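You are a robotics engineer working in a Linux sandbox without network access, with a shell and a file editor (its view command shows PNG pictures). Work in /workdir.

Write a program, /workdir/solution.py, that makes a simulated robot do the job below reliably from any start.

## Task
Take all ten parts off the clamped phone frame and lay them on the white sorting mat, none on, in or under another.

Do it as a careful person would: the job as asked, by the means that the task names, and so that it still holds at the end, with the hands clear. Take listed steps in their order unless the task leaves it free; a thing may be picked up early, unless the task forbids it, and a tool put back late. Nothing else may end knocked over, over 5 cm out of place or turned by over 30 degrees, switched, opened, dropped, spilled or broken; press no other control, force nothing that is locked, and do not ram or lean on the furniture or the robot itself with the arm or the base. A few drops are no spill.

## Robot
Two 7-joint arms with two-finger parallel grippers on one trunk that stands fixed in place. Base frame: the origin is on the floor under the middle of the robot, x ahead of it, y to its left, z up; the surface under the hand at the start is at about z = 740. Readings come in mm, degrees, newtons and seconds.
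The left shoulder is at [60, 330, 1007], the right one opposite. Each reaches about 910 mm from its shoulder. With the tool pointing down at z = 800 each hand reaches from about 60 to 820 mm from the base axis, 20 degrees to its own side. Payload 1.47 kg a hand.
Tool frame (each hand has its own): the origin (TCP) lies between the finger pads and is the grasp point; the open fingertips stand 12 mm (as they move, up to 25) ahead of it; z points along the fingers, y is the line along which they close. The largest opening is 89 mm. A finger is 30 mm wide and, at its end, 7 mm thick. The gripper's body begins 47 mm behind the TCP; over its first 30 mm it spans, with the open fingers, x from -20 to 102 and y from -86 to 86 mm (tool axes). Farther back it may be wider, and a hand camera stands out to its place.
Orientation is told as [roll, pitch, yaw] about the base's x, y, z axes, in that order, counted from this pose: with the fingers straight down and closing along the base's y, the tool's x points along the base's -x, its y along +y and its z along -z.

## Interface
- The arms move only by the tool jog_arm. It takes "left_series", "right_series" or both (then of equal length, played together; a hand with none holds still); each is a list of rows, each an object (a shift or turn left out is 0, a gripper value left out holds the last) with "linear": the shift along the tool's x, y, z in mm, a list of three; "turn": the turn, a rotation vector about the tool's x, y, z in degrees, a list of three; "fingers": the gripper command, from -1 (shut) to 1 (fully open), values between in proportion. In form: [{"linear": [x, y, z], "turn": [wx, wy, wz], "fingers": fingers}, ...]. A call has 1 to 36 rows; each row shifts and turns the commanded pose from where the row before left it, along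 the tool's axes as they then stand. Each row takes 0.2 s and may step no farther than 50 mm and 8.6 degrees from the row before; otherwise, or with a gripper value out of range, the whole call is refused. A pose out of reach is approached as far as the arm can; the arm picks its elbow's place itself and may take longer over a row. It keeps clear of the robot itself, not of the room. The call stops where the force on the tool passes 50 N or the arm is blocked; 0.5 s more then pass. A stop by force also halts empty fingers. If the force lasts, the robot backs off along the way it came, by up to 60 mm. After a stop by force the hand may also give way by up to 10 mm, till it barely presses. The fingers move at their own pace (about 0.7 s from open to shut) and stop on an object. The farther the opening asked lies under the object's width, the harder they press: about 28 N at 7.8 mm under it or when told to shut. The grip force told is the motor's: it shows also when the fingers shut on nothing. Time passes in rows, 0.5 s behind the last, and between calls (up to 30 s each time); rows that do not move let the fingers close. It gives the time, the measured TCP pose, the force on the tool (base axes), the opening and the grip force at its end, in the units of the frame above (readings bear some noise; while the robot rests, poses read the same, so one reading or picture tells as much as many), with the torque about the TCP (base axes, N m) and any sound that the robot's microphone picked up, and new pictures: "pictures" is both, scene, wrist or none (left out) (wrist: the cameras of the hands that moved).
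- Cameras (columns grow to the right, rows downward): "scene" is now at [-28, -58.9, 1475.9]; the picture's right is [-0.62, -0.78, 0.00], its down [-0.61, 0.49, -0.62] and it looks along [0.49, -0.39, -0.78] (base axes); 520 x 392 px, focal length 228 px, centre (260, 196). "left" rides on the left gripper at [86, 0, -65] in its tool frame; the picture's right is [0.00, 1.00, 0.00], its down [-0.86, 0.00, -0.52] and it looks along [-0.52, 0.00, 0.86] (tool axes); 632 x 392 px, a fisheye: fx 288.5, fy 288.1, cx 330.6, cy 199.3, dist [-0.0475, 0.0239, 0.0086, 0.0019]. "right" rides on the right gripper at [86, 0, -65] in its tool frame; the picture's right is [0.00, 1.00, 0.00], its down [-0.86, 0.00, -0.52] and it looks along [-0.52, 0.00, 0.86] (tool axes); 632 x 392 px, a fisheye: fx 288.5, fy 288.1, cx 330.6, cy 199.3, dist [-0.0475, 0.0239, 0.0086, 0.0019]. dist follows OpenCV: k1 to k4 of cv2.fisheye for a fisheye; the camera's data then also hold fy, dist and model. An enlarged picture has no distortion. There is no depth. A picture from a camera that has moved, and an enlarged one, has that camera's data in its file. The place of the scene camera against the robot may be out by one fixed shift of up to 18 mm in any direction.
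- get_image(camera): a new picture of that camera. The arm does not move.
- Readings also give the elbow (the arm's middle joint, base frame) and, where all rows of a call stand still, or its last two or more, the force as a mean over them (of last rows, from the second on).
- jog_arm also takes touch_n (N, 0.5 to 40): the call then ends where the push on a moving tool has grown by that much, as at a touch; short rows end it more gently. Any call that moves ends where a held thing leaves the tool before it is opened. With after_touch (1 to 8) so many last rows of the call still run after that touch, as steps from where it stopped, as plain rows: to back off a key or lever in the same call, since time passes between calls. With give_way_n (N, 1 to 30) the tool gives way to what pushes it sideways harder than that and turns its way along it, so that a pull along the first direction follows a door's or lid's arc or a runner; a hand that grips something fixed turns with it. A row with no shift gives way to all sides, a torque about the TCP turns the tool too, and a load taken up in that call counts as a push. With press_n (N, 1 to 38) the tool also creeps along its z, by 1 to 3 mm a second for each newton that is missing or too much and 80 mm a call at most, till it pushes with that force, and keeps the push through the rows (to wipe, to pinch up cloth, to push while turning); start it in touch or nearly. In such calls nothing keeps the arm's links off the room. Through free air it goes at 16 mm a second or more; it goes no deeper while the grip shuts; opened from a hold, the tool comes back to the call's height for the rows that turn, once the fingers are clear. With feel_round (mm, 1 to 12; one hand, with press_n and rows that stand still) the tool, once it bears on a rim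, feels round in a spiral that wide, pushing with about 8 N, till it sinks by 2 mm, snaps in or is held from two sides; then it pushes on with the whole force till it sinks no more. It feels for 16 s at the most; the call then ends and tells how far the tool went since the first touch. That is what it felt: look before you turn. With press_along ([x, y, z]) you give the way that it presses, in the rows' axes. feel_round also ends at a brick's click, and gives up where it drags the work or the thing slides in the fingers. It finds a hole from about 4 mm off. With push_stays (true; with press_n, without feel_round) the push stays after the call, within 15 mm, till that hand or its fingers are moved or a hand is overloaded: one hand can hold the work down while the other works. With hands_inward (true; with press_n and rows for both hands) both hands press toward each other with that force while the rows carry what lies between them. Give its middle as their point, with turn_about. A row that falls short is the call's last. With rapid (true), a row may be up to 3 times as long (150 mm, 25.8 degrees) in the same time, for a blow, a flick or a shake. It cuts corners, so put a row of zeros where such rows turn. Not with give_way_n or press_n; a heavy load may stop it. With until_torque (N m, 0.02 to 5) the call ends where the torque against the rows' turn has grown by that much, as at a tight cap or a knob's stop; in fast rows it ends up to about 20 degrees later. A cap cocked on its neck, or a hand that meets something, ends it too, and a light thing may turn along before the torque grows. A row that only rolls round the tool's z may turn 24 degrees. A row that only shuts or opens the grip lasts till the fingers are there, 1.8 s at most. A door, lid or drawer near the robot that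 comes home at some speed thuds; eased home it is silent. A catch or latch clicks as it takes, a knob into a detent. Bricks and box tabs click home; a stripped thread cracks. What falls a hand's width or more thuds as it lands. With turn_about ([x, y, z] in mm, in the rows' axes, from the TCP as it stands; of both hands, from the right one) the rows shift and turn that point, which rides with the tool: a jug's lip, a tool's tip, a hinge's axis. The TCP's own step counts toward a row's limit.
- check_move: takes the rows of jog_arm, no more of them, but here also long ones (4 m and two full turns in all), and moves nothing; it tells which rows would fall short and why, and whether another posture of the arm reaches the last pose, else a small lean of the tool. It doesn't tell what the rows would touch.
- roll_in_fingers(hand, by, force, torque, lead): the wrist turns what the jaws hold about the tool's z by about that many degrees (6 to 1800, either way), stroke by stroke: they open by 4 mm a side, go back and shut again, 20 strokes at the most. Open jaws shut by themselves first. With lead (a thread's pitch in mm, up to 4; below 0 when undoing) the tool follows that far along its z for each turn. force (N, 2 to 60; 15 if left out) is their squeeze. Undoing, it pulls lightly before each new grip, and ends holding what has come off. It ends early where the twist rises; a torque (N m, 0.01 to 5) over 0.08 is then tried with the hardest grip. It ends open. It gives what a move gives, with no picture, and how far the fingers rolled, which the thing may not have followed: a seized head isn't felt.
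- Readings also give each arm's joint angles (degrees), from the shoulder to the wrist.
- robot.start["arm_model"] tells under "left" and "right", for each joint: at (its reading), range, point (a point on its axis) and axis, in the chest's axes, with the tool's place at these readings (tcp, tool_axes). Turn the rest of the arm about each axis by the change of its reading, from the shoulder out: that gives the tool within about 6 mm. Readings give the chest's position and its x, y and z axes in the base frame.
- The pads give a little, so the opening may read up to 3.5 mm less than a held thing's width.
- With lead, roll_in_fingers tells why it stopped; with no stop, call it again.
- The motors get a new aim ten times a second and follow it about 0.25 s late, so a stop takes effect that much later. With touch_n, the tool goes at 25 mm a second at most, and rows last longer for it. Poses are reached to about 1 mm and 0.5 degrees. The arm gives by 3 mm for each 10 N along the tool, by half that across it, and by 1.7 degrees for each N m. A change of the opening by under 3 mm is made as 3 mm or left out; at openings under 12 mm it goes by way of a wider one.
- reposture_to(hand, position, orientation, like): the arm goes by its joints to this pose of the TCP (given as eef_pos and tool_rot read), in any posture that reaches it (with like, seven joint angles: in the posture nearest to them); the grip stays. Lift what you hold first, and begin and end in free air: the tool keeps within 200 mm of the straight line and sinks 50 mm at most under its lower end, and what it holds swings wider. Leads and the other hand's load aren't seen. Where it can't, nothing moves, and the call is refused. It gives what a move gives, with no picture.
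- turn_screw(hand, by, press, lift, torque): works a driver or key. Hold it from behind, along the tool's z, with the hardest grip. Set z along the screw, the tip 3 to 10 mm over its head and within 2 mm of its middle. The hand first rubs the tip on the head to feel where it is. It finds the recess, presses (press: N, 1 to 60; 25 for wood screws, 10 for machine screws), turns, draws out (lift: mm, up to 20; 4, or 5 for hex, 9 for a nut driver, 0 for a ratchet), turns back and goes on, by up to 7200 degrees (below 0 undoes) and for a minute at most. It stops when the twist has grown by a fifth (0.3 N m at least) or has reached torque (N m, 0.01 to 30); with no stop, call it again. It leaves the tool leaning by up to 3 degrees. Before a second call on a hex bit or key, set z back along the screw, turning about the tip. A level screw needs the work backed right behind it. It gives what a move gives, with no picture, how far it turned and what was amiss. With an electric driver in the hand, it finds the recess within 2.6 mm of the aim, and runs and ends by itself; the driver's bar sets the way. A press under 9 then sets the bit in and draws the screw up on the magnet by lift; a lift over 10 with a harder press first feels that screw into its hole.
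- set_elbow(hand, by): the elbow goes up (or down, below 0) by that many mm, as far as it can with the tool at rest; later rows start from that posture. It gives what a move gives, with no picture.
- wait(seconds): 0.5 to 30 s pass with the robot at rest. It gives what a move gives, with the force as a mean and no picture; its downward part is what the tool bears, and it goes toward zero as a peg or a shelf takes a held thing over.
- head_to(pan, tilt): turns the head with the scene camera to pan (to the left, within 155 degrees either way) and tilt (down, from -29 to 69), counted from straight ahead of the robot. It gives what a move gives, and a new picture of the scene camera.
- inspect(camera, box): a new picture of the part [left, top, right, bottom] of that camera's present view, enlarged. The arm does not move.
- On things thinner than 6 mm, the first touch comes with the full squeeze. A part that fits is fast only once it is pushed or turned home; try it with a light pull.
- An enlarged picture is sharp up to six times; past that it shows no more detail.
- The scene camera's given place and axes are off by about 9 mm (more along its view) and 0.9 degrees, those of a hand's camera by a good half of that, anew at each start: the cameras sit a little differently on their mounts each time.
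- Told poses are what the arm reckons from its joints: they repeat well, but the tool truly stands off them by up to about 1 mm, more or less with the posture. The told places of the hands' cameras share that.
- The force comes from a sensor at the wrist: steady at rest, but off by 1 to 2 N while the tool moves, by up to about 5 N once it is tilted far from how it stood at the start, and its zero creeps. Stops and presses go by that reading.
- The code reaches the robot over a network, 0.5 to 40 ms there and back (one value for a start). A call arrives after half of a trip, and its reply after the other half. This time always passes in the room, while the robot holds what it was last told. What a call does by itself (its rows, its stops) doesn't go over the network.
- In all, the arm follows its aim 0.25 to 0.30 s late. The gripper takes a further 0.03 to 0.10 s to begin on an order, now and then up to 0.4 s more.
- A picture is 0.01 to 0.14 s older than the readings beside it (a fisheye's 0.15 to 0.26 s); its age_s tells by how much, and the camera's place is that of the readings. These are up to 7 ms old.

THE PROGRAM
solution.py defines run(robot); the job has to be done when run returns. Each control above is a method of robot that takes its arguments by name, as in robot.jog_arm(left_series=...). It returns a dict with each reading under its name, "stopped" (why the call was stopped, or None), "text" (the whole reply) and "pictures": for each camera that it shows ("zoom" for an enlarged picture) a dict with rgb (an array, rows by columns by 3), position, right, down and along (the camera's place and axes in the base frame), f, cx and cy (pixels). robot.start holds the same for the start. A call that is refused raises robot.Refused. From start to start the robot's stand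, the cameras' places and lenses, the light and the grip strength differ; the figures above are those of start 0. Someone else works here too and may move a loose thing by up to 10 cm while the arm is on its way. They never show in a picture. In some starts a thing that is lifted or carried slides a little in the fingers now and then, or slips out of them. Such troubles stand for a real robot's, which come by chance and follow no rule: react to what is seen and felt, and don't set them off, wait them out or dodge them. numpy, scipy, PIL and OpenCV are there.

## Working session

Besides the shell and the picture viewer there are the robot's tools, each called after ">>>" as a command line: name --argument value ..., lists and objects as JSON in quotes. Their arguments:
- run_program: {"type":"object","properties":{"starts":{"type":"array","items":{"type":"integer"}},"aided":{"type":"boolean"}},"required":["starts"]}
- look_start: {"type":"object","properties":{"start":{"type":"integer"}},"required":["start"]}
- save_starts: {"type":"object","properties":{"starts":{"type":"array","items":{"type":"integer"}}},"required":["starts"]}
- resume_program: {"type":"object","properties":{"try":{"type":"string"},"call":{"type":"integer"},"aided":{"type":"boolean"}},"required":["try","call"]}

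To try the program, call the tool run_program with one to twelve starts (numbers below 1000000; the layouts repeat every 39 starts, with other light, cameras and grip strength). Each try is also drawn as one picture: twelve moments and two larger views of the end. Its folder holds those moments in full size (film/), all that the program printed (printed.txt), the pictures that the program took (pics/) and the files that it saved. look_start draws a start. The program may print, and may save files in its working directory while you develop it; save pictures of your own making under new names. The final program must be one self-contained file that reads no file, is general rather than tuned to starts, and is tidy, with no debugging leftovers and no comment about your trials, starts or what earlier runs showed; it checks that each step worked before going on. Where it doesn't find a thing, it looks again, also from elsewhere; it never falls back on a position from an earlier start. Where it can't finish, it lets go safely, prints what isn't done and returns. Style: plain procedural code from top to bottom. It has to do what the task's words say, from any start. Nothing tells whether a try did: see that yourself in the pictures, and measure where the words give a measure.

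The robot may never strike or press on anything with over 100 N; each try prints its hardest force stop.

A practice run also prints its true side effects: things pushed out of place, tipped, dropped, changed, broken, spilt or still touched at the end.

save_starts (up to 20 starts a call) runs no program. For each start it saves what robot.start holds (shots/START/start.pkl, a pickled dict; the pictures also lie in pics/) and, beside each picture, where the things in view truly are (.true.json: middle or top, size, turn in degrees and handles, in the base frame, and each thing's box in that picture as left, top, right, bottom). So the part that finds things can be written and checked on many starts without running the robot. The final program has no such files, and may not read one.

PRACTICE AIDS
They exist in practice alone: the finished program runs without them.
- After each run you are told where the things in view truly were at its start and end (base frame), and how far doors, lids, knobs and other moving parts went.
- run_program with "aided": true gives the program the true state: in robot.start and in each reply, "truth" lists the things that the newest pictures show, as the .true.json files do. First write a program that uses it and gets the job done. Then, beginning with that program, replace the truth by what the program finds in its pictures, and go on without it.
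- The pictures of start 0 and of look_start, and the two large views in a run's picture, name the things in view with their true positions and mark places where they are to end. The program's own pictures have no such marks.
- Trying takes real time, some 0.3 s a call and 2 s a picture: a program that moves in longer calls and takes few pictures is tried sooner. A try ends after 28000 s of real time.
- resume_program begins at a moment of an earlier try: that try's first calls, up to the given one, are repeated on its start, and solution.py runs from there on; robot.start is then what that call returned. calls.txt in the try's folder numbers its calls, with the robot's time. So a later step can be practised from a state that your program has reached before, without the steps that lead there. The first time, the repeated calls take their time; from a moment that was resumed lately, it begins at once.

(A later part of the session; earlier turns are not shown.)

>>> run_program --starts '[41,61,67,68,69,70,71,72,73,74,75,76]' --aided true

```text
start 41: the program ran to its end; ended at 405 s after 250 calls; force stops 0; side effects: none; picture: runs/053_start41/film.png
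truly, at the start (base frame, mm): white sorting mat top [858.0, -202.0, 740.0], turned 135.0 degrees; blue charging board middle [618.0, 69.0, 764.0], turned -45.0 degrees; vibration motor middle [594.0, 45.0, 764.0], turned -45.0 degrees; green main board middle [682.0, -5.0, 764.0], turned -45.0 degrees; earpiece middle [704.0, -27.0, 764.0], turned -45.0 degrees; small camera module middle [689.0, -42.0, 765.0], turned -45.0 degrees; large camera module middle [720.0, -11.0, 765.0], turned -45.0 degrees; black pouch battery middle [645.0, 33.0, 764.0], turned -45.0 degrees; orange ribbon connector middle [644.0, 23.0, 768.0], turned -45.0 degrees; loudspeaker module middle [624.0, 76.0, 768.0], turned -45.0 degrees; antenna cover middle [694.0, 7.0, 768.0], turned -45.0 degrees; clamped phone frame middle [657.0, 20.0, 755.0], turned -45.0 degrees; blue work board middle [653.0, 17.0, 743.0], turned -45.0 degrees
truly, at the end (base frame, mm): white sorting mat top [858.0, -202.0, 740.0], turned 135.0 degrees; blue charging board middle [785.0, -127.0, 741.0], turned -45.0 degrees; vibration motor middle [836.0, -315.0, 742.0], turned -94.0 degrees; green main board middle [745.0, -190.0, 741.0], turned -45.0 degrees; earpiece middle [812.0, -100.0, 742.0], turned 45.0 degrees; small camera module middle [859.0, -335.0, 743.0], turned -45.0 degrees; large camera module middle [865.0, -286.0, 744.0], turned -90.0 degrees; black pouch battery middle [848.0, -155.0, 743.0], turned 45.0 degrees; orange ribbon connector middle [842.0, -251.0, 742.0], turned 45.0 degrees; loudspeaker module middle [767.0, -246.0, 742.0], turned -135.0 degrees; antenna cover middle [808.0, -217.0, 742.0], turned 45.0 degrees; clamped phone frame middle [654.0, 18.0, 755.0], turned -45.0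 degrees; blue work board middle [653.0, 17.0, 743.0], turned -45.0 degrees
All ten parts lie apart on the mat.
TRUE 10 seen; off: []
 439s

start 61: the program ran to its end; ended at 404 s after 247 calls; force stops 0; side effects: none; picture: runs/053_start61/film.png
truly, at the start (base frame, mm): white sorting mat top [858.0, -202.0, 740.0], turned 135.0 degrees; blue charging board middle [618.0, 69.0, 764.0], turned -45.0 degrees; green main board middle [682.0, -5.0, 764.0], turned -45.0 degrees; large camera module middle [720.0, -11.0, 765.0], turned -45.0 degrees; black pouch battery middle [645.0, 33.0, 764.0], turned -45.0 degrees; orange ribbon connector middle [644.0, 23.0, 768.0], turned -45.0 degrees; loudspeaker module middle [624.0, 76.0, 768.0], turned -45.0 degrees; antenna cover middle [694.0, 7.0, 768.0], turned -45.0 degrees; clamped phone frame middle [657.0, 20.0, 755.0], turned -45.0 degrees; blue work board middle [653.0, 17.0, 743.0], turned -45.0 degrees
truly, at the end (base frame, mm): white sorting mat top [858.0, -202.0, 740.0], turned 135.0 degrees; blue charging board middle [809.0, -93.0, 741.0], turned -45.0 degrees; vibration motor middle [835.0, -313.0, 742.0], turned -90.0 degrees; green main board middle [745.0, -189.0, 741.0], turned -45.0 degrees; earpiece middle [892.0, -314.0, 742.0], turned 0.0 degrees; small camera module middle [858.0, -336.0, 743.0], turned -45.0 degrees; large camera module middle [864.0, -285.0, 744.0], turned -90.0 degrees; black pouch battery middle [848.0, -144.0, 743.0], turned 45.0 degrees; orange ribbon connector middle [841.0, -251.0, 742.0], turned 45.0 degrees; loudspeaker module middle [768.0, -245.0, 742.0], turned -135.0 degrees; antenna cover middle [808.0, -206.0, 742.0],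 turned 45.0 degrees; clamped phone frame middle [654.0, 19.0, 755.0], turned -44.0 degrees; blue work board middle [653.0, 17.0, 743.0], turned -45.0 degrees
All ten parts lie apart on the mat.
TRUE 10 seen; off: []
 427s

start 67: the program ran to its end; ended at 409 s after 249 calls; force stops 0; side effects: none; picture: runs/053_start67/film.png
truly, at the start (base frame, mm): white sorting mat top [514.0, -550.0, 740.0], turned 90.0 degrees; blue charging board middle [536.0, -188.0, 764.0], turned -90.0 degrees; vibration motor middle [502.0, -188.0, 764.0], turned -90.0 degrees; green main board middle [529.0, -286.0, 764.0], turned -90.0 degrees; earpiece middle [529.0, -317.0, 764.0], turned -90.0 degrees; small camera module middle [508.0, -317.0, 765.0], turned -90.0 degrees; large camera module middle [551.0, -317.0, 765.0], turned -90.0 degrees; black pouch battery middle [529.0, -233.0, 764.0], turned -90.0 degrees; orange ribbon connector middle [522.0, -239.0, 768.0], turned -90.0 degrees; loudspeaker module middle [545.0, -188.0, 768.0], turned -90.0 degrees; antenna cover middle [546.0, -286.0, 768.0], turned -90.0 degrees; clamped phone frame middle [529.0, -250.0, 755.0], turned -90.0 degrees; blue work board middle [524.0, -250.0, 743.0], turned -90.0 degrees
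truly, at the end (base frame, mm): white sorting mat top [514.0, -550.0, 740.0], turned 90.0 degrees; blue charging board middle [555.0, -525.0, 741.0], turned -90.0 degrees; vibration motor middle [514.0, -613.0, 742.0], turned -91.0 degrees; green main board middle [442.0, -573.0, 741.0], turned -90.0 degrees; earpiece middle [611.0, -524.0, 742.0], turned 90.0 degrees; small camera module middle [418.0, -524.0, 743.0], turned 90.0 degrees; large camera module middle [506.0, -574.0, 744.0], turned -180.0 degrees; black pouch battery middle [586.0, -589.0, 743.0], turned 90.0 degrees; orange ribbon connector middle [564.0, -653.0, 742.0], turned 180.0 degrees; loudspeaker module middle [418.0, -645.0, 742.0], turned -180.0 degrees; antenna cover middle [467.0, -638.0, 742.0], turned 90.0 degrees; clamped phone frame middle [527.0, -250.0, 755.0], turned -90.0 degrees; blue work board middle [524.0, -250.0, 743.0], turned -90.0 degrees
All ten parts lie apart on the mat.
TRUE 10 seen; off: []
 450s

start 68: the program ran to its end; ended at 398 s after 253 calls; force stops 0; side effects: none; picture: runs/053_start68/film.png
truly, at the start (base frame, mm): white sorting mat top [788.0, -61.0, 740.0], turned 135.0 degrees; blue charging board middle [547.0, 211.0, 764.0], turned -45.0 degrees; vibration motor middle [523.0, 187.0, 764.0], turned -45.0 degrees; green main board middle [612.0, 136.0, 764.0], turned -45.0 degrees; earpiece middle [634.0, 115.0, 764.0], turned -45.0 degrees; small camera module middle [619.0, 100.0, 765.0], turned -45.0 degrees; large camera module middle [649.0, 130.0, 765.0], turned -45.0 degrees; black pouch battery middle [574.0, 174.0, 764.0], turned -45.0 degrees; orange ribbon connector middle [573.0, 165.0, 768.0],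 turned -45.0 degrees; loudspeaker module middle [554.0, 217.0, 768.0], turned -45.0 degrees; antenna cover middle [624.0, 148.0, 768.0], turned -45.0 degrees; clamped phone frame middle [586.0, 162.0, 755.0], turned -45.0 degrees; blue work board middle [583.0, 158.0, 743.0], turned -45.0 degrees
truly, at the end (base frame, mm): white sorting mat top [788.0, -61.0, 740.0], turned 135.0 degrees; blue charging board middle [775.0, 8.0, 741.0], turned -45.0 degrees; vibration motor middle [740.0, -26.0, 742.0], turned -44.0 degrees; green main board middle [786.0, -49.0, 741.0], turned -45.0 degrees; earpiece middle [741.0, 19.0, 742.0], turned 45.0 degrees; small camera module middle [843.0, -116.0, 743.0], turned 45.0 degrees; large camera module middle [826.0, -156.0, 744.0], turned -45.0 degrees; black pouch battery middle [685.0, -60.0, 743.0], turned -135.0 degrees; orange ribbon connector middle [786.0, -127.0, 742.0], turned 45.0 degrees; loudspeaker module middle [786.0, -185.0, 742.0], turned -45.0 degrees; antenna cover middle [725.0, -122.0, 742.0], turned -135.0 degrees; clamped phone frame middle [583.0, 158.0, 755.0], turned -45.0 degrees; blue work board middle [583.0, 158.0, 743.0], turned -45.0 degrees
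All ten parts lie apart on the mat.
TRUE 10 seen; off: []
 409s

start 69: the program ran to its end; ended at 122 s after 44 calls; force stops 0; side effects: none; picture: runs/053_start69/film.png
truly, at the start (base frame, mm): white sorting mat top [464.0, -600.0, 740.0], turned 90.0 degrees; blue charging board middle [486.0, -238.0, 764.0], turned -90.0 degrees; vibration motor middle [452.0, -238.0, 764.0], turned -90.0 degrees; green main board middle [479.0, -336.0, 764.0], turned -90.0 degrees; earpiece middle [479.0, -367.0, 764.0], turned -90.0 degrees; small camera module middle [458.0, -367.0, 765.0], turned -90.0 degrees; large camera module middle [501.0, -367.0, 765.0], turned -90.0 degrees; black pouch battery middle [479.0, -283.0, 764.0], turned -90.0 degrees; orange ribbon connector middle [472.0, -289.0, 768.0], turned -90.0 degrees; loudspeaker module middle [495.0, -238.0, 768.0], turned -90.0 degrees; antenna cover middle [496.0, -336.0, 768.0], turned -90.0 degrees; clamped phone frame middle [479.0, -300.0, 755.0], turned -90.0 degrees; blue work board middle [474.0, -300.0, 743.0], turned -90.0 degrees
truly, at the end (base frame, mm): white sorting mat top [464.0, -600.0, 740.0], turned 90.0 degrees; blue charging board middle [486.0, -238.0, 764.0], turned -90.0 degrees; vibration motor middle [452.0, -238.0, 764.0], turned -90.0 degrees; green main board middle [479.0, -336.0, 764.0], turned -90.0 degrees; earpiece middle [479.0, -367.0, 764.0], turned -90.0 degrees; small camera module middle [458.0, -367.0, 765.0], turned -90.0 degrees; large camera module middle [501.0, -367.0, 765.0], turned -90.0 degrees; black pouch battery middle [479.0, -283.0, 764.0], turned -90.0 degrees; orange ribbon connector middle [472.0, -289.0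, 768.0], turned -90.0 degrees; loudspeaker module middle [495.0, -238.0, 768.0], turned -90.0 degrees; antenna cover middle [496.0, -336.0, 768.0], turned -90.0 degrees
The work board, the phone frame or the mat was not found.
Not laid on the mat: loudspeaker, ribbon connector, antenna cover, battery, main board, charging board, vibration motor, large camera, small camera, earpiece
TRUE 10 seen; off: ['blue charging board', 'vibration motor', 'green main board', 'earpiece', 'small camera module', 'large camera module', 'black pouch battery', 'orange ribbon connector', 'loudspeaker module', 'antenna cover']
 238s

start 70: the program ran to its end; ended at 409 s after 248 calls; force stops 0; side effects: none; picture: runs/053_start70/film.png
truly, at the start (base frame, mm): white sorting mat top [788.0, -132.0, 740.0], turned 135.0 degrees; blue charging board middle [547.0, 140.0, 764.0], turned -45.0 degrees; vibration motor middle [523.0, 116.0, 764.0], turned -45.0 degrees; green main board middle [612.0, 66.0, 764.0], turned -45.0 degrees; earpiece middle [634.0, 44.0, 764.0], turned -45.0 degrees; small camera module middle [619.0, 29.0, 765.0], turned -45.0 degrees; large camera module middle [649.0, 59.0, 765.0], turned -45.0 degrees; black pouch battery middle [574.0, 103.0, 764.0], turned -45.0 degrees; orange ribbon connector middle [573.0, 94.0, 768.0], turned -45.0 degrees; loudspeaker module middle [554.0, 146.0, 768.0], turned -45.0 degrees; antenna cover middle [624.0, 78.0, 768.0], turned -45.0 degrees; clamped phone frame middle [586.0, 91.0, 755.0], turned -45.0 degrees; blue work board middle [583.0, 88.0, 743.0], turned -45.0 degrees
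truly, at the end (base frame, mm): white sorting mat top [788.0, -132.0, 740.0], turned 135.0 degrees; blue charging board middle [787.0, -39.0, 741.0], turned -45.0 degrees; vibration motor middle [731.0, -208.0, 742.0], turned -135.0 degrees; green main board middle [713.0, -78.0, 741.0], turned -45.0 degrees; earpiece middle [821.0, -186.0, 742.0], turned 45.0 degrees; small camera module middle [849.0, -214.0, 743.0], turned 45.0 degrees; large camera module middle [651.0, -129.0, 744.0], turned -45.0 degrees; black pouch battery middle [792.0, -125.0, 743.0], turned -135.0 degrees; orange ribbon connector middle [782.0, -203.0, 742.0], turned -45.0 degrees; loudspeaker module middle [770.0, -249.0, 742.0], turned -135.0 degrees; antenna cover middle [691.0, -158.0, 742.0], turned 135.0 degrees; clamped phone frame middle [585.0, 90.0, 755.0], turned -45.0 degrees; blue work board middle [583.0, 88.0, 743.0], turned -45.0 degrees
All ten parts lie apart on the mat.
TRUE 10 seen; off: []
unwind 442s

start 71: the program ran to its end; ended at 405 s after 247 calls; force stops 0; side effects: none; picture: runs/053_start71/film.png
truly, at the start (base frame, mm): white sorting mat top [823.0, -167.0, 740.0], turned 135.0 degrees; blue charging board middle [583.0, 105.0, 764.0], turned -45.0 degrees; vibration motor middle [559.0, 81.0, 764.0], turned -45.0 degrees; green main board middle [647.0, 30.0, 764.0], turned -45.0 degrees; earpiece middle [669.0, 8.0, 764.0], turned -45.0 degrees; small camera module middle [654.0, -6.0, 765.0], turned -45.0 degrees; large camera module middle [684.0, 24.0, 765.0], turned -45.0 degrees; black pouch battery middle [610.0, 68.0, 764.0], turned -45.0 degrees; orange ribbon connector middle [609.0, 59.0, 768.0], turned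 -45.0 degrees; loudspeaker module middle [589.0, 111.0, 768.0], turned -45.0 degrees; antenna cover middle [659.0, 42.0, 768.0], turned -45.0 degrees; clamped phone frame middle [622.0, 56.0, 755.0], turned -45.0 degrees; blue work board middle [618.0, 52.0, 743.0], turned -45.0 degrees
truly, at the end (base frame, mm): white sorting mat top [823.0, -167.0, 740.0], turned 135.0 degrees; blue charging board middle [794.0, -48.0, 741.0], turned -45.0 degrees; vibration motor middle [828.0, -307.0, 742.0], turned -90.0 degrees; green main board middle [727.0, -126.0, 741.0], turned -45.0 degrees; earpiece middle [806.0, -92.0, 742.0], turned 45.0 degrees; small camera module middle [850.0, -285.0, 743.0], turned 45.0 degrees; large camera module middle [687.0, -165.0, 744.0], turned -135.0 degrees; black pouch battery middle [800.0, -165.0, 743.0], turned 45.0 degrees; orange ribbon connector middle [841.0, -251.0, 742.0], turned 44.0 degrees; loudspeaker module middle [766.0, -245.0, 742.0], turned -135.0 degrees; antenna cover middle [732.0, -199.0, 742.0], turned -45.0 degrees; clamped phone frame middle [619.0, 53.0, 755.0], turned -45.0 degrees; blue work board middle [618.0, 52.0, 743.0], turned -45.0 degrees
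All ten parts lie apart on the mat.
TRUE 10 seen; off: []
 440s

start 72: the program ran to its end; ended at 458 s after 282 calls; force stops 0; side effects: none; picture: runs/053_start72/film.png
truly, at the start (base frame, mm): white sorting mat top [514.0, -550.0, 740.0], turned 90.0 degrees; blue charging board middle [536.0, -188.0, 764.0], turned -90.0 degrees; green main board middle [529.0, -286.0, 764.0], turned -90.0 degrees; earpiece middle [529.0, -317.0, 764.0], turned -90.0 degrees; small camera module middle [508.0, -317.0, 765.0], turned -90.0 degrees; large camera module middle [551.0, -317.0, 765.0], turned -90.0 degrees; black pouch battery middle [529.0, -233.0, 764.0], turned -90.0 degrees; orange ribbon connector middle [522.0, -239.0, 768.0], turned -90.0 degrees; loudspeaker module middle [545.0, -188.0, 768.0], turned -90.0 degrees; antenna cover middle [546.0, -286.0, 768.0], turned -90.0 degrees; clamped phone frame middle [529.0, -250.0, 755.0], turned -90.0 degrees; blue work board middle [524.0, -250.0, 743.0], turned -90.0 degrees
truly, at the end (base frame, mm): white sorting mat top [514.0, -550.0, 740.0], turned 90.0 degrees; blue charging board middle [595.0, -526.0, 741.0], turned -90.0 degrees; vibration motor middle [507.0, -605.0, 742.0], turned -90.0 degrees; green main board middle [444.0, -573.0, 741.0], turned -90.0 degrees; earpiece middle [584.0, -477.0, 742.0], turned 99.0 degrees; small camera module middle [418.0, -525.0, 743.0], turned 90.0 degrees; large camera module middle [506.0, -566.0, 744.0], turned 180.0 degrees; black pouch battery middle [585.0, -589.0, 743.0], turned 90.0 degrees; orange ribbon connector middle [562.0, -654.0, 742.0], turned 180.0 degrees; loudspeaker module middle [418.0, -646.0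, 742.0], turned 180.0 degrees; antenna cover middle [466.0, -637.0, 742.0], turned 90.0 degrees; clamped phone frame middle [527.0, -250.0, 755.0], turned -89.0 degrees; blue work board middle [524.0, -250.0, 743.0], turned -90.0 degrees
All ten parts lie apart on the mat.
TRUE 10 seen; off: []
carry:earpi locate:earpi+ carry:charg locate:charg+ 492s

start 73: the program ran to its end; ended at 395 s after 251 calls; force stops 0; side effects: none; picture: runs/053_start73/film.png
truly, at the start (base frame, mm): white sorting mat top [788.0, -61.0, 740.0], turned 135.0 degrees; blue charging board middle [547.0, 211.0, 764.0], turned -45.0 degrees; vibration motor middle [523.0, 187.0, 764.0], turned -45.0 degrees; green main board middle [612.0, 136.0, 764.0], turned -45.0 degrees; earpiece middle [634.0, 115.0, 764.0], turned -45.0 degrees; small camera module middle [619.0, 100.0, 765.0], turned -45.0 degrees; large camera module middle [649.0, 130.0, 765.0], turned -45.0 degrees; black pouch battery middle [574.0, 174.0, 764.0], turned -45.0 degrees; orange ribbon connector middle [573.0, 165.0, 768.0], turned -45.0 degrees; loudspeaker module middle [554.0, 217.0, 768.0], turned -45.0 degrees; antenna cover middle [624.0, 148.0, 768.0], turned -45.0 degrees; clamped phone frame middle [586.0, 162.0, 755.0], turned -45.0 degrees; blue work board middle [583.0, 158.0, 743.0], turned -45.0 degrees
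truly, at the end (base frame, mm): white sorting mat top [788.0, -61.0, 740.0], turned 135.0 degrees; blue charging board middle [776.0, 8.0, 741.0], turned -45.0 degrees; vibration motor middle [743.0, -26.0, 742.0], turned -45.0 degrees; green main board middle [793.0, -42.0, 741.0], turned -45.0 degrees; earpiece middle [747.0, 15.0, 742.0], turned -45.0 degrees; small camera module middle [686.0, -38.0, 743.0], turned 45.0 degrees; large camera module middle [658.0, -65.0, 744.0], turned -45.0 degrees; black pouch battery middle [720.0, -93.0, 743.0], turned -135.0 degrees; orange ribbon connector middle [782.0, -121.0, 742.0], turned 45.0 degrees; loudspeaker module middle [783.0, -178.0, 742.0], turned -45.0 degrees; antenna cover middle [828.0, -144.0, 742.0], turned -45.0 degrees; clamped phone frame middle [582.0, 159.0, 755.0], turned -45.0 degrees; blue work board middle [583.0, 158.0, 743.0], turned -45.0 degrees
All ten parts lie apart on the mat.
TRUE 10 seen; off: []
 423s

start 74: the program ran to its end; ended at 507 s after 300 calls; force stops 0; side effects: none; picture: runs/053_start74/film.png
truly, at the start (base frame, mm): white sorting mat top [823.0, -167.0, 740.0], turned 135.0 degrees; blue charging board middle [583.0, 105.0, 764.0], turned -45.0 degrees; vibration motor middle [559.0, 81.0, 764.0], turned -45.0 degrees; green main board middle [647.0, 30.0, 764.0], turned -45.0 degrees; earpiece middle [669.0, 8.0, 764.0], turned -45.0 degrees; small camera module middle [654.0, -6.0, 765.0], turned -45.0 degrees; large camera module middle [684.0, 24.0, 765.0], turned -45.0 degrees; black pouch battery middle [610.0, 68.0, 764.0], turned -45.0 degrees; orange ribbon connector middle [609.0, 59.0, 768.0], turned -45.0 degrees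; loudspeaker module middle [589.0, 111.0, 768.0], turned -45.0 degrees; antenna cover middle [659.0, 42.0, 768.0], turned -45.0 degrees; clamped phone frame middle [622.0, 56.0, 755.0], turned -45.0 degrees; blue work board middle [618.0, 52.0, 743.0], turned -45.0 degrees
truly, at the end (base frame, mm): white sorting mat top [823.0, -167.0, 740.0], turned 135.0 degrees; blue charging board middle [799.0, -53.0, 741.0], turned -45.0 degrees; vibration motor middle [794.0, -116.0, 742.0], turned -45.0 degrees; green main board middle [732.0, -133.0, 741.0], turned -45.0 degrees; earpiece middle [827.0, -319.0, 742.0], turned -45.0 degrees; small camera module middle [844.0, -121.0, 743.0], turned 45.0 degrees; large camera module middle [692.0, -173.0, 744.0], turned -135.0 degrees; black pouch battery middle [822.0, -190.0, 743.0], turned 45.0 degrees; orange ribbon connector middle [844.0, -257.0, 742.0], turned 45.0 degrees; loudspeaker module middle [771.0, -252.0, 742.0], turned -135.0 degrees; antenna cover middle [737.0, -206.0, 742.0], turned -45.0 degrees; clamped phone frame middle [618.0, 53.0, 755.0], turned -45.0 degrees; blue work board middle [618.0, 53.0, 743.0], turned -45.0 degrees
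All ten parts lie apart on the mat.
TRUE 10 seen; off: []
take_hold:batte locate:batte+ carry:main  locate:main + 531s

start 75: the program ran to its end; ended at 420 s after 253 calls; force stops 0; side effects: none; picture: runs/053_start75/film.png
truly, at the start (base frame, mm): white sorting mat top [514.0, -550.0, 740.0], turned 90.0 degrees; blue charging board middle [536.0, -188.0, 764.0], turned -90.0 degrees; vibration motor middle [502.0, -188.0, 764.0], turned -90.0 degrees; green main board middle [529.0, -286.0, 764.0], turned -90.0 degrees; earpiece middle [529.0, -317.0, 764.0], turned -90.0 degrees; small camera module middle [508.0, -317.0, 765.0], turned -90.0 degrees; large camera module middle [551.0, -317.0, 765.0], turned -90.0 degrees; black pouch battery middle [529.0, -233.0, 764.0], turned -90.0 degrees; orange ribbon connector middle [522.0, -239.0, 768.0], turned -90.0 degrees; loudspeaker module middle [545.0, -188.0, 768.0], turned -90.0 degrees; antenna cover middle [546.0, -286.0, 768.0], turned -90.0 degrees; clamped phone frame middle [529.0, -250.0, 755.0], turned -90.0 degrees; blue work board middle [524.0, -250.0, 743.0], turned -90.0 degrees
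truly, at the end (base frame, mm): white sorting mat top [514.0, -550.0, 740.0], turned 90.0 degrees; blue charging board middle [556.0, -524.0, 741.0], turned -90.0 degrees; vibration motor middle [514.0, -613.0, 742.0], turned -90.0 degrees; green main board middle [443.0, -572.0, 741.0], turned -90.0 degrees; earpiece middle [610.0, -524.0, 742.0], turned 90.0 degrees; small camera module middle [418.0, -525.0, 743.0], turned 90.0 degrees; large camera module middle [505.0, -573.0, 744.0], turned -180.0 degrees; black pouch battery middle [586.0, -589.0, 743.0], turned 90.0 degrees; orange ribbon connector middle [564.0, -652.0, 742.0], turned -180.0 degrees; loudspeaker module middle [419.0, -645.0, 742.0], turned -180.0 degrees; antenna cover middle [466.0, -636.0, 742.0], turned 90.0 degrees; clamped phone frame middle [524.0, -250.0, 755.0], turned -89.0 degrees; blue work board middle [524.0, -250.0, 743.0], turned -90.0 degrees
All ten parts lie apart on the mat.
TRUE 10 seen; off: []
 463s

start 76: the program ran to its end; ended at 440 s after 287 calls; force stops 0; side effects: none; picture: runs/053_start76/film.png
truly, at the start (base frame, mm): white sorting mat top [788.0, -61.0, 740.0], turned 135.0 degrees; blue charging board middle [547.0, 211.0, 764.0], turned -45.0 degrees; vibration motor middle [523.0, 187.0, 764.0], turned -45.0 degrees; green main board middle [612.0, 136.0, 764.0], turned -45.0 degrees; earpiece middle [634.0, 115.0, 764.0], turned -45.0 degrees; small camera module middle [619.0, 100.0, 765.0], turned -45.0 degrees; large camera module middle [649.0, 130.0, 765.0], turned -45.0 degrees; black pouch battery middle [574.0, 174.0, 764.0], turned -45.0 degrees; orange ribbon connector middle [573.0, 165.0, 768.0],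 turned -45.0 degrees; loudspeaker module middle [554.0, 217.0, 768.0], turned -45.0 degrees; antenna cover middle [624.0, 148.0, 768.0], turned -45.0 degrees; clamped phone frame middle [586.0, 162.0, 755.0], turned -45.0 degrees; blue work board middle [583.0, 158.0, 743.0], turned -45.0 degrees
truly, at the end (base frame, mm): white sorting mat top [788.0, -61.0, 740.0], turned 135.0 degrees; blue charging board middle [760.0, 58.0, 741.0], turned -45.0 degrees; vibration motor middle [748.0, -31.0, 742.0], turned -45.0 degrees; green main board middle [775.0, -71.0, 741.0], turned -45.0 degrees; earpiece middle [752.0, 9.0, 742.0], turned -45.0 degrees; small camera module middle [842.0, -118.0, 743.0], turned 45.0 degrees; large camera module middle [826.0, -156.0, 744.0], turned -45.0 degrees; black pouch battery middle [685.0, -59.0, 743.0], turned -135.0 degrees; orange ribbon connector middle [786.0, -127.0, 742.0], turned 45.0 degrees; loudspeaker module middle [787.0, -195.0, 742.0], turned -135.0 degrees; antenna cover middle [725.0, -122.0, 742.0], turned -135.0 degrees; clamped phone frame middle [585.0, 160.0, 755.0], turned -46.0 degrees; blue work board middle [583.0, 158.0, 743.0], turned -45.0 degrees
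All ten parts lie apart on the mat.
TRUE 10 seen; off: []
locate:louds+ 457s
```

```bash
cd /workdir; r=runs/053_start69; grep -v "jog" $r/log.txt | cut -c1-150 | head -90; ls $r/pics | head -40
```

```text
    2    sheet board [970.  80. 740.] 0.48
    7    view 0
   40    fit frame 11 d [-0.42  2.89 -5.12] [-0.04  0.32  0.49] mount [0. 0. 0.] [0. 0. 0.] s0.10
   41    fit frame 11 d [-0.39  2.92 -5.38] [-0.1   0.24  0.59] mount [0. 0. 0.] [0. 0. 0.] s0.10
   41    fit frame 11 d [ 0.53 -0.58 -0.15] [ 0.05 -0.03 -1.46] mount [0. 0. 0.] [0. 0. 0.] s0.05
   41    fit frame 11 d [ 1.1  -1.51 -0.16] [ 0.08 -0.09  0.72] mount [0. 0. 0.] [0. 0. 0.] s0.04
   41    fit frame 11 d [ 0.92 -0.76 -0.68] [ 0.02  0.03 -1.46] mount [0. 0. 0.] [0. 0. 0.] s0.05
   41    fit frame 11 d [ 1.48 -1.71 -0.39] [ 0.06 -0.06  0.66] mount [0. 0. 0.] [0. 0. 0.] s0.04
   46    view 1
   80    fit frame 11 d [ 1.55  1.14 -0.75] [-0.17  0.39 -0.92] mount [0. 0. 0.] [0. 0. 0.] s0.09
   80    fit frame 11 d [ 1.74  1.51 -2.6 ] [-0.35  0.27 -1.24] mount [0. 0. 0.] [0. 0. 0.] s0.08
   80    fit frame 11 d [ 0.49  2.31 -2.34] [-0.45  0.04 -0.77] mount [0. 0. 0.] [0. 0. 0.] s0.08
   81    fit frame 11 d [ 0.5   2.76 -2.15] [-0.02  0.25 -0.73] mount [0. 0. 0.] [0. 0. 0.] s0.07
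   81    fit frame 11 d [0.04 0.3  0.77] [ 0.1  -0.05 -1.58] mount [0. 0. 0.] [0. 0. 0.] s0.04
   81    fit frame 11 d [-0.84  0.81  0.56] [ 0.27 -0.19 -0.64] mount [0. 0. 0.] [0. 0. 0.] s0.03
   86    view 2
  112    fit frame 11 d [-1.09 -0.82  2.5 ] [0.08 0.03 0.49] mount [0. 0. 0.] [0. 0. 0.] s0.12
  112    fit frame 11 d [-0.5  -0.31  0.86] [0.72 0.47 0.91] mount [0. 0. 0.] [0. 0. 0.] s0.12
  113    fit frame 11 d [ 1.18  1.88 -1.37] [-0.24  0.27 -1.1 ] mount [0. 0. 0.] [0. 0. 0.] s0.11
  113    fit frame 11 d [ 1.32  2.04 -2.01] [-0.11  0.25 -1.29] mount [0. 0. 0.] [0. 0. 0.] s0.10
  113    fit frame 11 d [ 1.23  2.41 -2.55] [-0.61  0.04 -0.94] mount [0. 0. 0.] [0. 0. 0.] s0.10
  113    fit frame 11 d [ 1.29  2.53 -2.68] [-0.29  0.2  -0.83] mount [0. 0. 0.] [0. 0. 0.] s0.09
  118    view 3
  129    fit frame 11 d [ 1.31  0.53 -4.12] [0.24 0.17 0.42] mount [0. 0. 0.] [0. 0. 0.] s0.15
  129    fit frame 11 d [ 1.29  0.55 -3.86] [0.21 0.24 0.4 ] mount [0. 0. 0.] [0. 0. 0.] s0.14
  129    fit frame 11 d [ 1.35  1.01 -0.17] [0.37 0.21 0.44] mount [0. 0. 0.] [0. 0. 0.] s0.17
  129    fit frame 11 d [1.35 1.03 0.22] [0.2  0.3  0.39] mount [0. 0. 0.] [0. 0. 0.] s0.16
  129    fit frame 11 d [ 0.06  1.   -3.54] [0.86 0.43 0.61] mount [0. 0. 0.] [0. 0. 0.] s0.14
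  129    fit frame 11 d [-0.89  0.68  0.39] [0.5  0.16 0.29] mount [0. 0. 0.] [0. 0. 0.] s0.12
  133    view 4
  144    fit frame 11 d [ 0.1   1.66 -0.67] [0.34 0.39 0.66] mount [0. 0. 0.] [0. 0. 0.] s0.12
  144    fit frame 11 d [ 0.02  1.65 -0.56] [0.27 0.37 0.62] mount [0. 0. 0.] [0. 0. 0.] s0.12
  144    fit frame 11 d [-0.71  0.62  1.68] [0.11 0.21 0.36] mount [0. 0. 0.] [0. 0. 0.] s0.12
  144    fit frame 11 d [-0.83  0.56  1.91] [ 0.02 -0.04  0.49] mount [0. 0. 0.] [0. 0. 0.] s0.11
  144    fit frame 11 d [ 0.5   0.62 -0.08] [ 0.07 -0.08  0.03] mount [0. 0. 0.] [0. 0. 0.] s0.09
  144    fit frame 11 d [ 0.48  1.08 -4.75] [-0.08  0.02  1.01] mount [0. 0. 0.] [0. 0. 0.] s0.09
  150    view 5
  155    fit frame 11 d [ 0.85  1.25 -0.99] [-0.24  0.22 -1.39] mount [0. 0. 0.] [0. 0. 0.] s0.10
  155    fit frame 11 d [ 0.27  1.24 -0.44] [-0.03  0.05 -1.31] mount [0. 0. 0.] [0. 0. 0.] s0.11
  155    fit frame 11 d [-1.15  0.22  2.85] [ 0.11 -0.09  0.58] mount [0. 0. 0.] [0. 0. 0.] s0.11
  155    fit frame 11 d [-1.    0.38  2.3 ] [0.2  0.11 0.74] mount [0. 0. 0.] [0. 0. 0.] s0.11
  155    fit frame 11 d [ 1.34  1.65 -2.06] [-0.6   0.11 -1.28] mount [0. 0. 0.] [0. 0. 0.] s0.10
  155    fit frame 11 d [ 1.58  2.16 -3.07] [-0.17  0.27 -1.15] mount [0. 0. 0.] [0. 0. 0.] s0.10
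  161    view 6
  170    fit frame 11 d [-1.19  1.57  0.33] [0.43 0.4  0.49] mount [0. 0. 0.] [0. 0. 0.] s0.11
  171    fit frame 11 d [-1.18  1.57  0.26] [0.51 0.46 0.61] mount [0. 0. 0.] [0. 0. 0.] s0.11
  171    fit frame 11 d [-0.45  0.61  2.24] [0.43 0.07 0.68] mount [0. 0. 0.] [0. 0. 0.] s0.10
  171    fit frame 11 d [-0.59  0.52  2.71] [0.2  0.09 0.29] mount [0. 0. 0.] [0. 0. 0.] s0.10
  171    fit frame 11 d [-0.44  1.92 -1.91] [0.48 0.64 0.78] mount [0. 0. 0.] [0. 0. 0.] s0.11
  171    fit frame 11 d [-1.14  1.44 -0.26] [-0.23  0.05  0.4 ] mount [0. 0. 0.] [0. 0. 0.] s0.11
  175    view 7
  181    fit frame 11 d [ 0.72  0.63 -1.38] [1.61 0.39 0.38] mount [0. 0. 0.] [0. 0. 0.] s0.16
  181    fit frame 11 d [ 0.69  0.73 -1.14] [1.37 0.48 0.4 ] mount [0. 0. 0.] [0. 0. 0.] s0.14
  181    fit frame 11 d [ 0.1   1.71 -5.48] [0.9  0.46 0.37] mount [0. 0. 0.] [0. 0. 0.] s0.13
  181    fit frame 11 d [ 0.19  1.49 -3.78] [0.24 0.34 0.3 ] mount [0. 0. 0.] [0. 0. 0.] s0.11
  181    fit frame 11 d [0.64 0.54 0.15] [-0.21 -0.1  -0.25] mount [0. 0. 0.] [0. 0. 0.] s0.09
  181    fit frame 11 d [-0.35  0.83  2.75] [ 0.13 -0.04  0.09] mount [0. 0. 0.] [0. 0. 0.] s0.08
  187    view 8
  194    fit frame 11 d [-1.21  0.52  0.44] [0.37 0.54 0.64] mount [0. 0. 0.] [0. 0. 0.] s0.12
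  194    fit frame 11 d [-1.27  0.49  0.55] [0.31 0.49 0.52] mount [0. 0. 0.] [0. 0. 0.] s0.12
  194    fit frame 11 d [-0.72  0.6   3.14] [ 0.17 -0.02  0.59] mount [0. 0. 0.] [0. 0. 0.] s0.11
  194    fit frame 11 d [-0.62  0.67  2.97] [0.13 0.24 0.37] mount [0. 0. 0.] [0. 0. 0.] s0.11
  194    fit frame 11 d [-1.04  0.72 -0.8 ] [-0.12  0.08  0.42] mount [0. 0. 0.] [0. 0. 0.] s0.11
  194    fit frame 11 d [-0.35  1.37 -2.86] [0.69 0.56 0.81] mount [0. 0. 0.] [0. 0. 0.] s0.11
  203    view 9
  212    fit frame 11 d [-0.74  0.39  2.52] [0.2  0.11 0.73] mount [0. 0. 0.] [0. 0. 0.] s0.12
  212    fit frame 11 d [-0.91  0.22  3.14] [ 0.07 -0.1   0.53] mount [0. 0. 0.] [0. 0. 0.] s0.11
  212    fit frame 11 d [ 1.08  1.57 -1.72] [ 0.16  0.25 -1.61] mount [0. 0. 0.] [0. 0. 0.] s0.11
  213    fit frame 11 d [ 0.49  1.4  -0.89] [ 0.14  0.08 -1.41] mount [0. 0. 0.] [0. 0. 0.] s0.11
  213    fit frame 11 d [-0.2   2.41 -4.32] [0.06 0.23 0.63] mount [0. 0. 0.] [0. 0. 0.] s0.11
  213    fit frame 11 d [-0.37  2.34 -3.33] [0.32 0.27 0.63] mount [0. 0. 0.] [0. 0. 0.] s0.11
  218    view 10
  224    fit frame 11 d [-1.17 -0.27  0.89] [1.08 0.64 0.4 ] mount [0. 0. 0.] [0. 0. 0.] s0.10
  224    fit frame 11 d [-1.32 -0.27  0.96] [0.98 0.71 0.79] mount [0. 0. 0.] [0. 0. 0.] s0.11
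  224    fit frame 11 d [-1.44 -1.12  2.77] [0.83 0.63 0.52] mount [0. 0. 0.] [0. 0. 0.] s0.09
  224    fit frame 11 d [-1.7  -1.38  3.16] [0.83 0.61 0.52] mount [0. 0. 0.] [0. 0. 0.] s0.08
  224    fit frame 11 d [-0.2   0.31  0.55] [-0.15  0.2   0.14] mount [0. 0. 0.] [0. 0. 0.] s0.12
  224    fit frame 11 d [-0.21  0.31  0.16] [0.06 0.1  0.39] mount [0. 0. 0.] [0. 0. 0.] s0.12
  229    view 11
  234    fit frame 11 d [ 1.43  1.48 -8.03] [0.4  0.51 0.37] mount [0. 0. 0.] [0. 0. 0.] s0.16
  235    fit frame 11 d [ 1.51  0.92 -4.67] [0.23 0.22 0.37] mount [0. 0. 0.] [0. 0. 0.] s0.14
  235    fit frame 11 d [ 1.56 -0.03  0.52] [0.57 0.26 0.43] mount [0. 0. 0.] [0. 0. 0.] s0.17
  235    fit frame 11 d [ 1.57 -0.15  0.89] [0.52 0.34 0.38] mount [0. 0. 0.] [0. 0. 0.] s0.15
  235    fit frame 11 d [-0.15 -0.25  0.21] [-0.49 -0.22  0.37] mount [0. 0. 0.] [0. 0. 0.] s0.11
  235    fit frame 11 d [ 0.84  1.21 -3.24] [-0.   -0.01  1.23] mount [0. 0. 0.] [0. 0. 0.] s0.09
  238 TRUTH {'white sorting mat': {'name': 'white sorting mat', 'top': [464.0, -600.0, 740.0], 'size': [270.0, 260.0], 'yaw': 90.0}, 'blue charging bo
000_left.json
000_left.png
000_right.json
000_right.png
000_scene.json
000_scene.png
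006_zoom.json
006_zoom.png
011_zoom.json
011_zoom.png
015_zoom.json
015_zoom.png
019_zoom.json
019_zoom.png
023_zoom.json
023_zoom.png
028_zoom.json
028_zoom.png
033_zoom.json
033_zoom.png
037_zoom.json
037_zoom.png
041_zoom.json
041_zoom.png
046_zoom.json
046_zoom.png
051_zoom.json
051_zoom.png
055_zoom.json
055_zoom.png
056_right.json
056_right.png
```

```bash
cd /workdir && python - <<'E'
import cv2,numpy as np
r='runs/053_start69/pics/'
a=cv2.resize(cv2.imread(r+'000_scene.png'),None,fx=1.7,fy=1.7,interpolation=cv2.INTER_CUBIC)
b=cv2.imread(r+'006_zoom.png'); b=cv2.resize(b,None,fx=a.shape[0]/b.shape[0],fy=a.shape[0]/b.shape[0])
cv2.imwrite('v/a.png',np.hstack([a,b]))
E
cat dev/t_board.py; ls shots | tr '\n' ' '; for r in runs/0[345]*; do grep -m1 "sheet board" $r/log.txt 2>/dev/null| awk '{print $NF}'; done | sort | uniq -c | tr '\n' ' '
```

```text
import sys; sys.path.insert(0,'/workdir/dev')
from env import *
out=[]
for s in range(39):
    st=pickle.load(open('/workdir/shots/%d/start.pkl'%s,'rb'))
    view=make_view(st['pictures']['scene'])
    pose,l=find_sheet(view,np.eye(4),make_thing('b',BOARD,5,np.eye(4)),BLUE_TINT,[400,0,BENCH_Z],700)
    p2,l2=find_sheet(view,np.eye(4),make_thing('m',MAT,5,np.eye(4)),WHITE_TINT,pose[:3,3],500)
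    out.append('%d:(%d,%d)%.2f/%.2f@%d'%(s,*pose[:2,3],l,l2,np.linalg.norm(p2[:3,3]-pose[:3,3])))
print(' '.join(out))
0 1 10 11 12 13 14 15 16 17 18 19 2 20 21 22 23 24 25 26 27 28 29 3 30 31 32 33 34 35 36 37 38 4 5 6 7 8 9       1 0.48       4 0.84       2 0.9       2 0.91       1 0.92       5 0.93       2 0.94       5 0.95      17 0.96      13 0.97      12 0.98 
```

View /workdir/v/a.png

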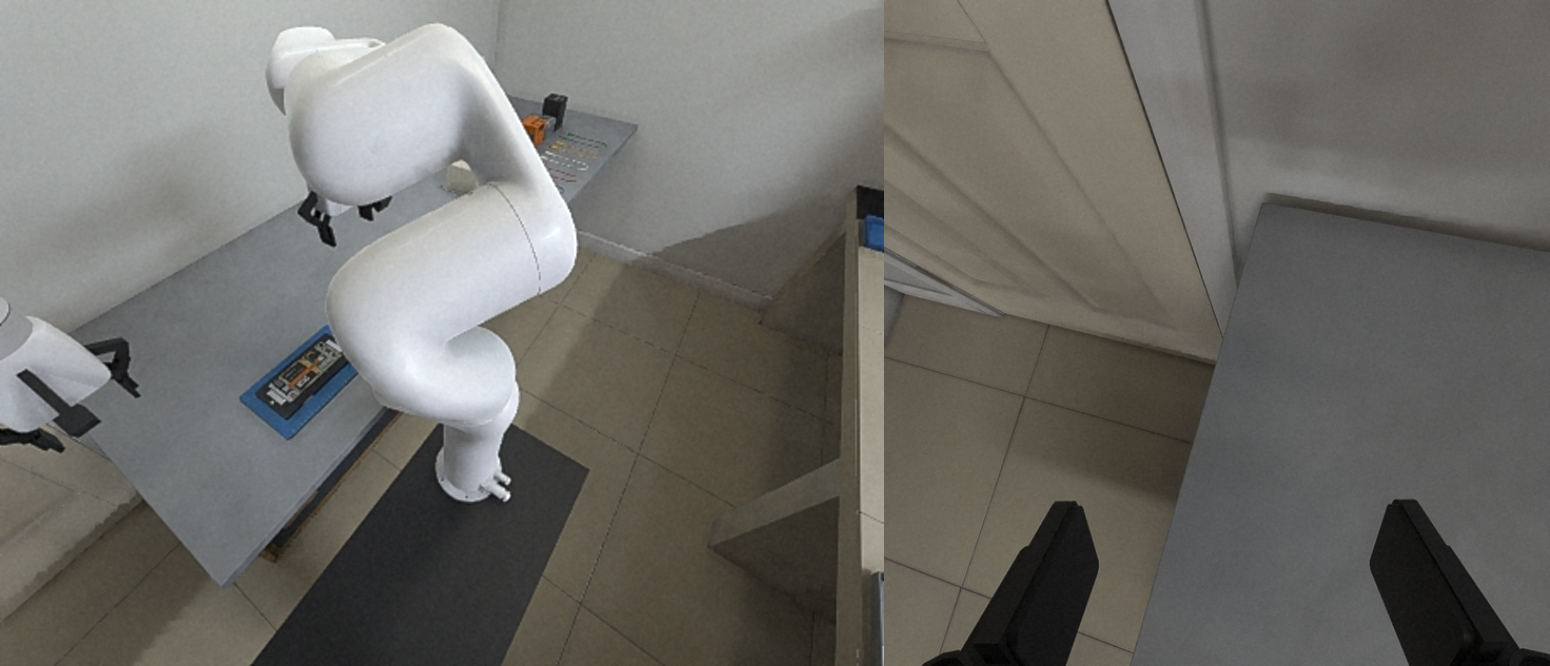

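>>> save_starts --starts '[69,200,201,202,203,204,205,206,207,208,209,210,211,212,213,214,215,216,217,218]'

```text
shots/69: start.pkl, pics/000_scene.true.json, pics/000_right.true.json, pics/000_left.true.json
shots/200: start.pkl, pics/000_scene.true.json, pics/000_right.true.json, pics/000_left.true.json
shots/201: start.pkl, pics/000_scene.true.json, pics/000_right.true.json, pics/000_left.true.json
shots/202: start.pkl, pics/000_scene.true.json, pics/000_right.true.json, pics/000_left.true.json
shots/203: start.pkl, pics/000_scene.true.json, pics/000_right.true.json, pics/000_left.true.json
shots/204: start.pkl, pics/000_scene.true.json, pics/000_right.true.json, pics/000_left.true.json
shots/205: start.pkl, pics/000_scene.true.json, pics/000_right.true.json, pics/000_left.true.json
shots/206: start.pkl, pics/000_scene.true.json, pics/000_right.true.json, pics/000_left.true.json
shots/207: start.pkl, pics/000_scene.true.json, pics/000_right.true.json, pics/000_left.true.json
shots/208: start.pkl, pics/000_scene.true.json, pics/000_right.true.json, pics/000_left.true.json
shots/209: start.pkl, pics/000_scene.true.json, pics/000_right.true.json, pics/000_left.true.json
shots/210: start.pkl, pics/000_scene.true.json, pics/000_right.true.json, pics/000_left.true.json
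shots/211: start.pkl, pics/000_scene.true.json, pics/000_right.true.json, pics/000_left.true.json
shots/212: start.pkl, pics/000_scene.true.json, pics/000_right.true.json, pics/000_left.true.json
shots/213: start.pkl, pics/000_scene.true.json, pics/000_right.true.json, pics/000_left.true.json
shots/214: start.pkl, pics/000_scene.true.json, pics/000_right.true.json, pics/000_left.true.json
shots/215: start.pkl, pics/000_scene.true.json, pics/000_right.true.json, pics/000_left.true.json
shots/216: start.pkl, pics/000_scene.true.json, pics/000_right.true.json, pics/000_left.true.json
shots/217: start.pkl, pics/000_scene.true.json, pics/000_right.true.json, pics/000_left.true.json
shots/218: start.pkl, pics/000_scene.true.json, pics/000_right.true.json, pics/000_left.true.json
```

>>> save_starts --starts '[219,220,221,222,223,224,225,226,227,228,229,230,231,232,233,234,235,236,237,238]'

```text
shots/219: start.pkl, pics/000_scene.true.json, pics/000_right.true.json, pics/000_left.true.json
shots/220: start.pkl, pics/000_scene.true.json, pics/000_right.true.json, pics/000_left.true.json
shots/221: start.pkl, pics/000_scene.true.json, pics/000_right.true.json, pics/000_left.true.json
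shots/222: start.pkl, pics/000_scene.true.json, pics/000_right.true.json, pics/000_left.true.json
shots/223: start.pkl, pics/000_scene.true.json, pics/000_right.true.json, pics/000_left.true.json
shots/224: start.pkl, pics/000_scene.true.json, pics/000_right.true.json, pics/000_left.true.json
shots/225: start.pkl, pics/000_scene.true.json, pics/000_right.true.json, pics/000_left.true.json
shots/226: start.pkl, pics/000_scene.true.json, pics/000_right.true.json, pics/000_left.true.json
shots/227: start.pkl, pics/000_scene.true.json, pics/000_right.true.json, pics/000_left.true.json
shots/228: start.pkl, pics/000_scene.true.json, pics/000_right.true.json, pics/000_left.true.json
shots/229: start.pkl, pics/000_scene.true.json, pics/000_right.true.json, pics/000_left.true.json
shots/230: start.pkl, pics/000_scene.true.json, pics/000_right.true.json, pics/000_left.true.json
shots/231: start.pkl, pics/000_scene.true.json, pics/000_right.true.json, pics/000_left.true.json
shots/232: start.pkl, pics/000_scene.true.json, pics/000_right.true.json, pics/000_left.true.json
shots/233: start.pkl, pics/000_scene.true.json, pics/000_right.true.json, pics/000_left.true.json
shots/234: start.pkl, pics/000_scene.true.json, pics/000_right.true.json, pics/000_left.true.json
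shots/235: start.pkl, pics/000_scene.true.json, pics/000_right.true.json, pics/000_left.true.json
shots/236: start.pkl, pics/000_scene.true.json, pics/000_right.true.json, pics/000_left.true.json
shots/237: start.pkl, pics/000_scene.true.json, pics/000_right.true.json, pics/000_left.true.json
shots/238: start.pkl, pics/000_scene.true.json, pics/000_right.true.json, pics/000_left.true.json
```

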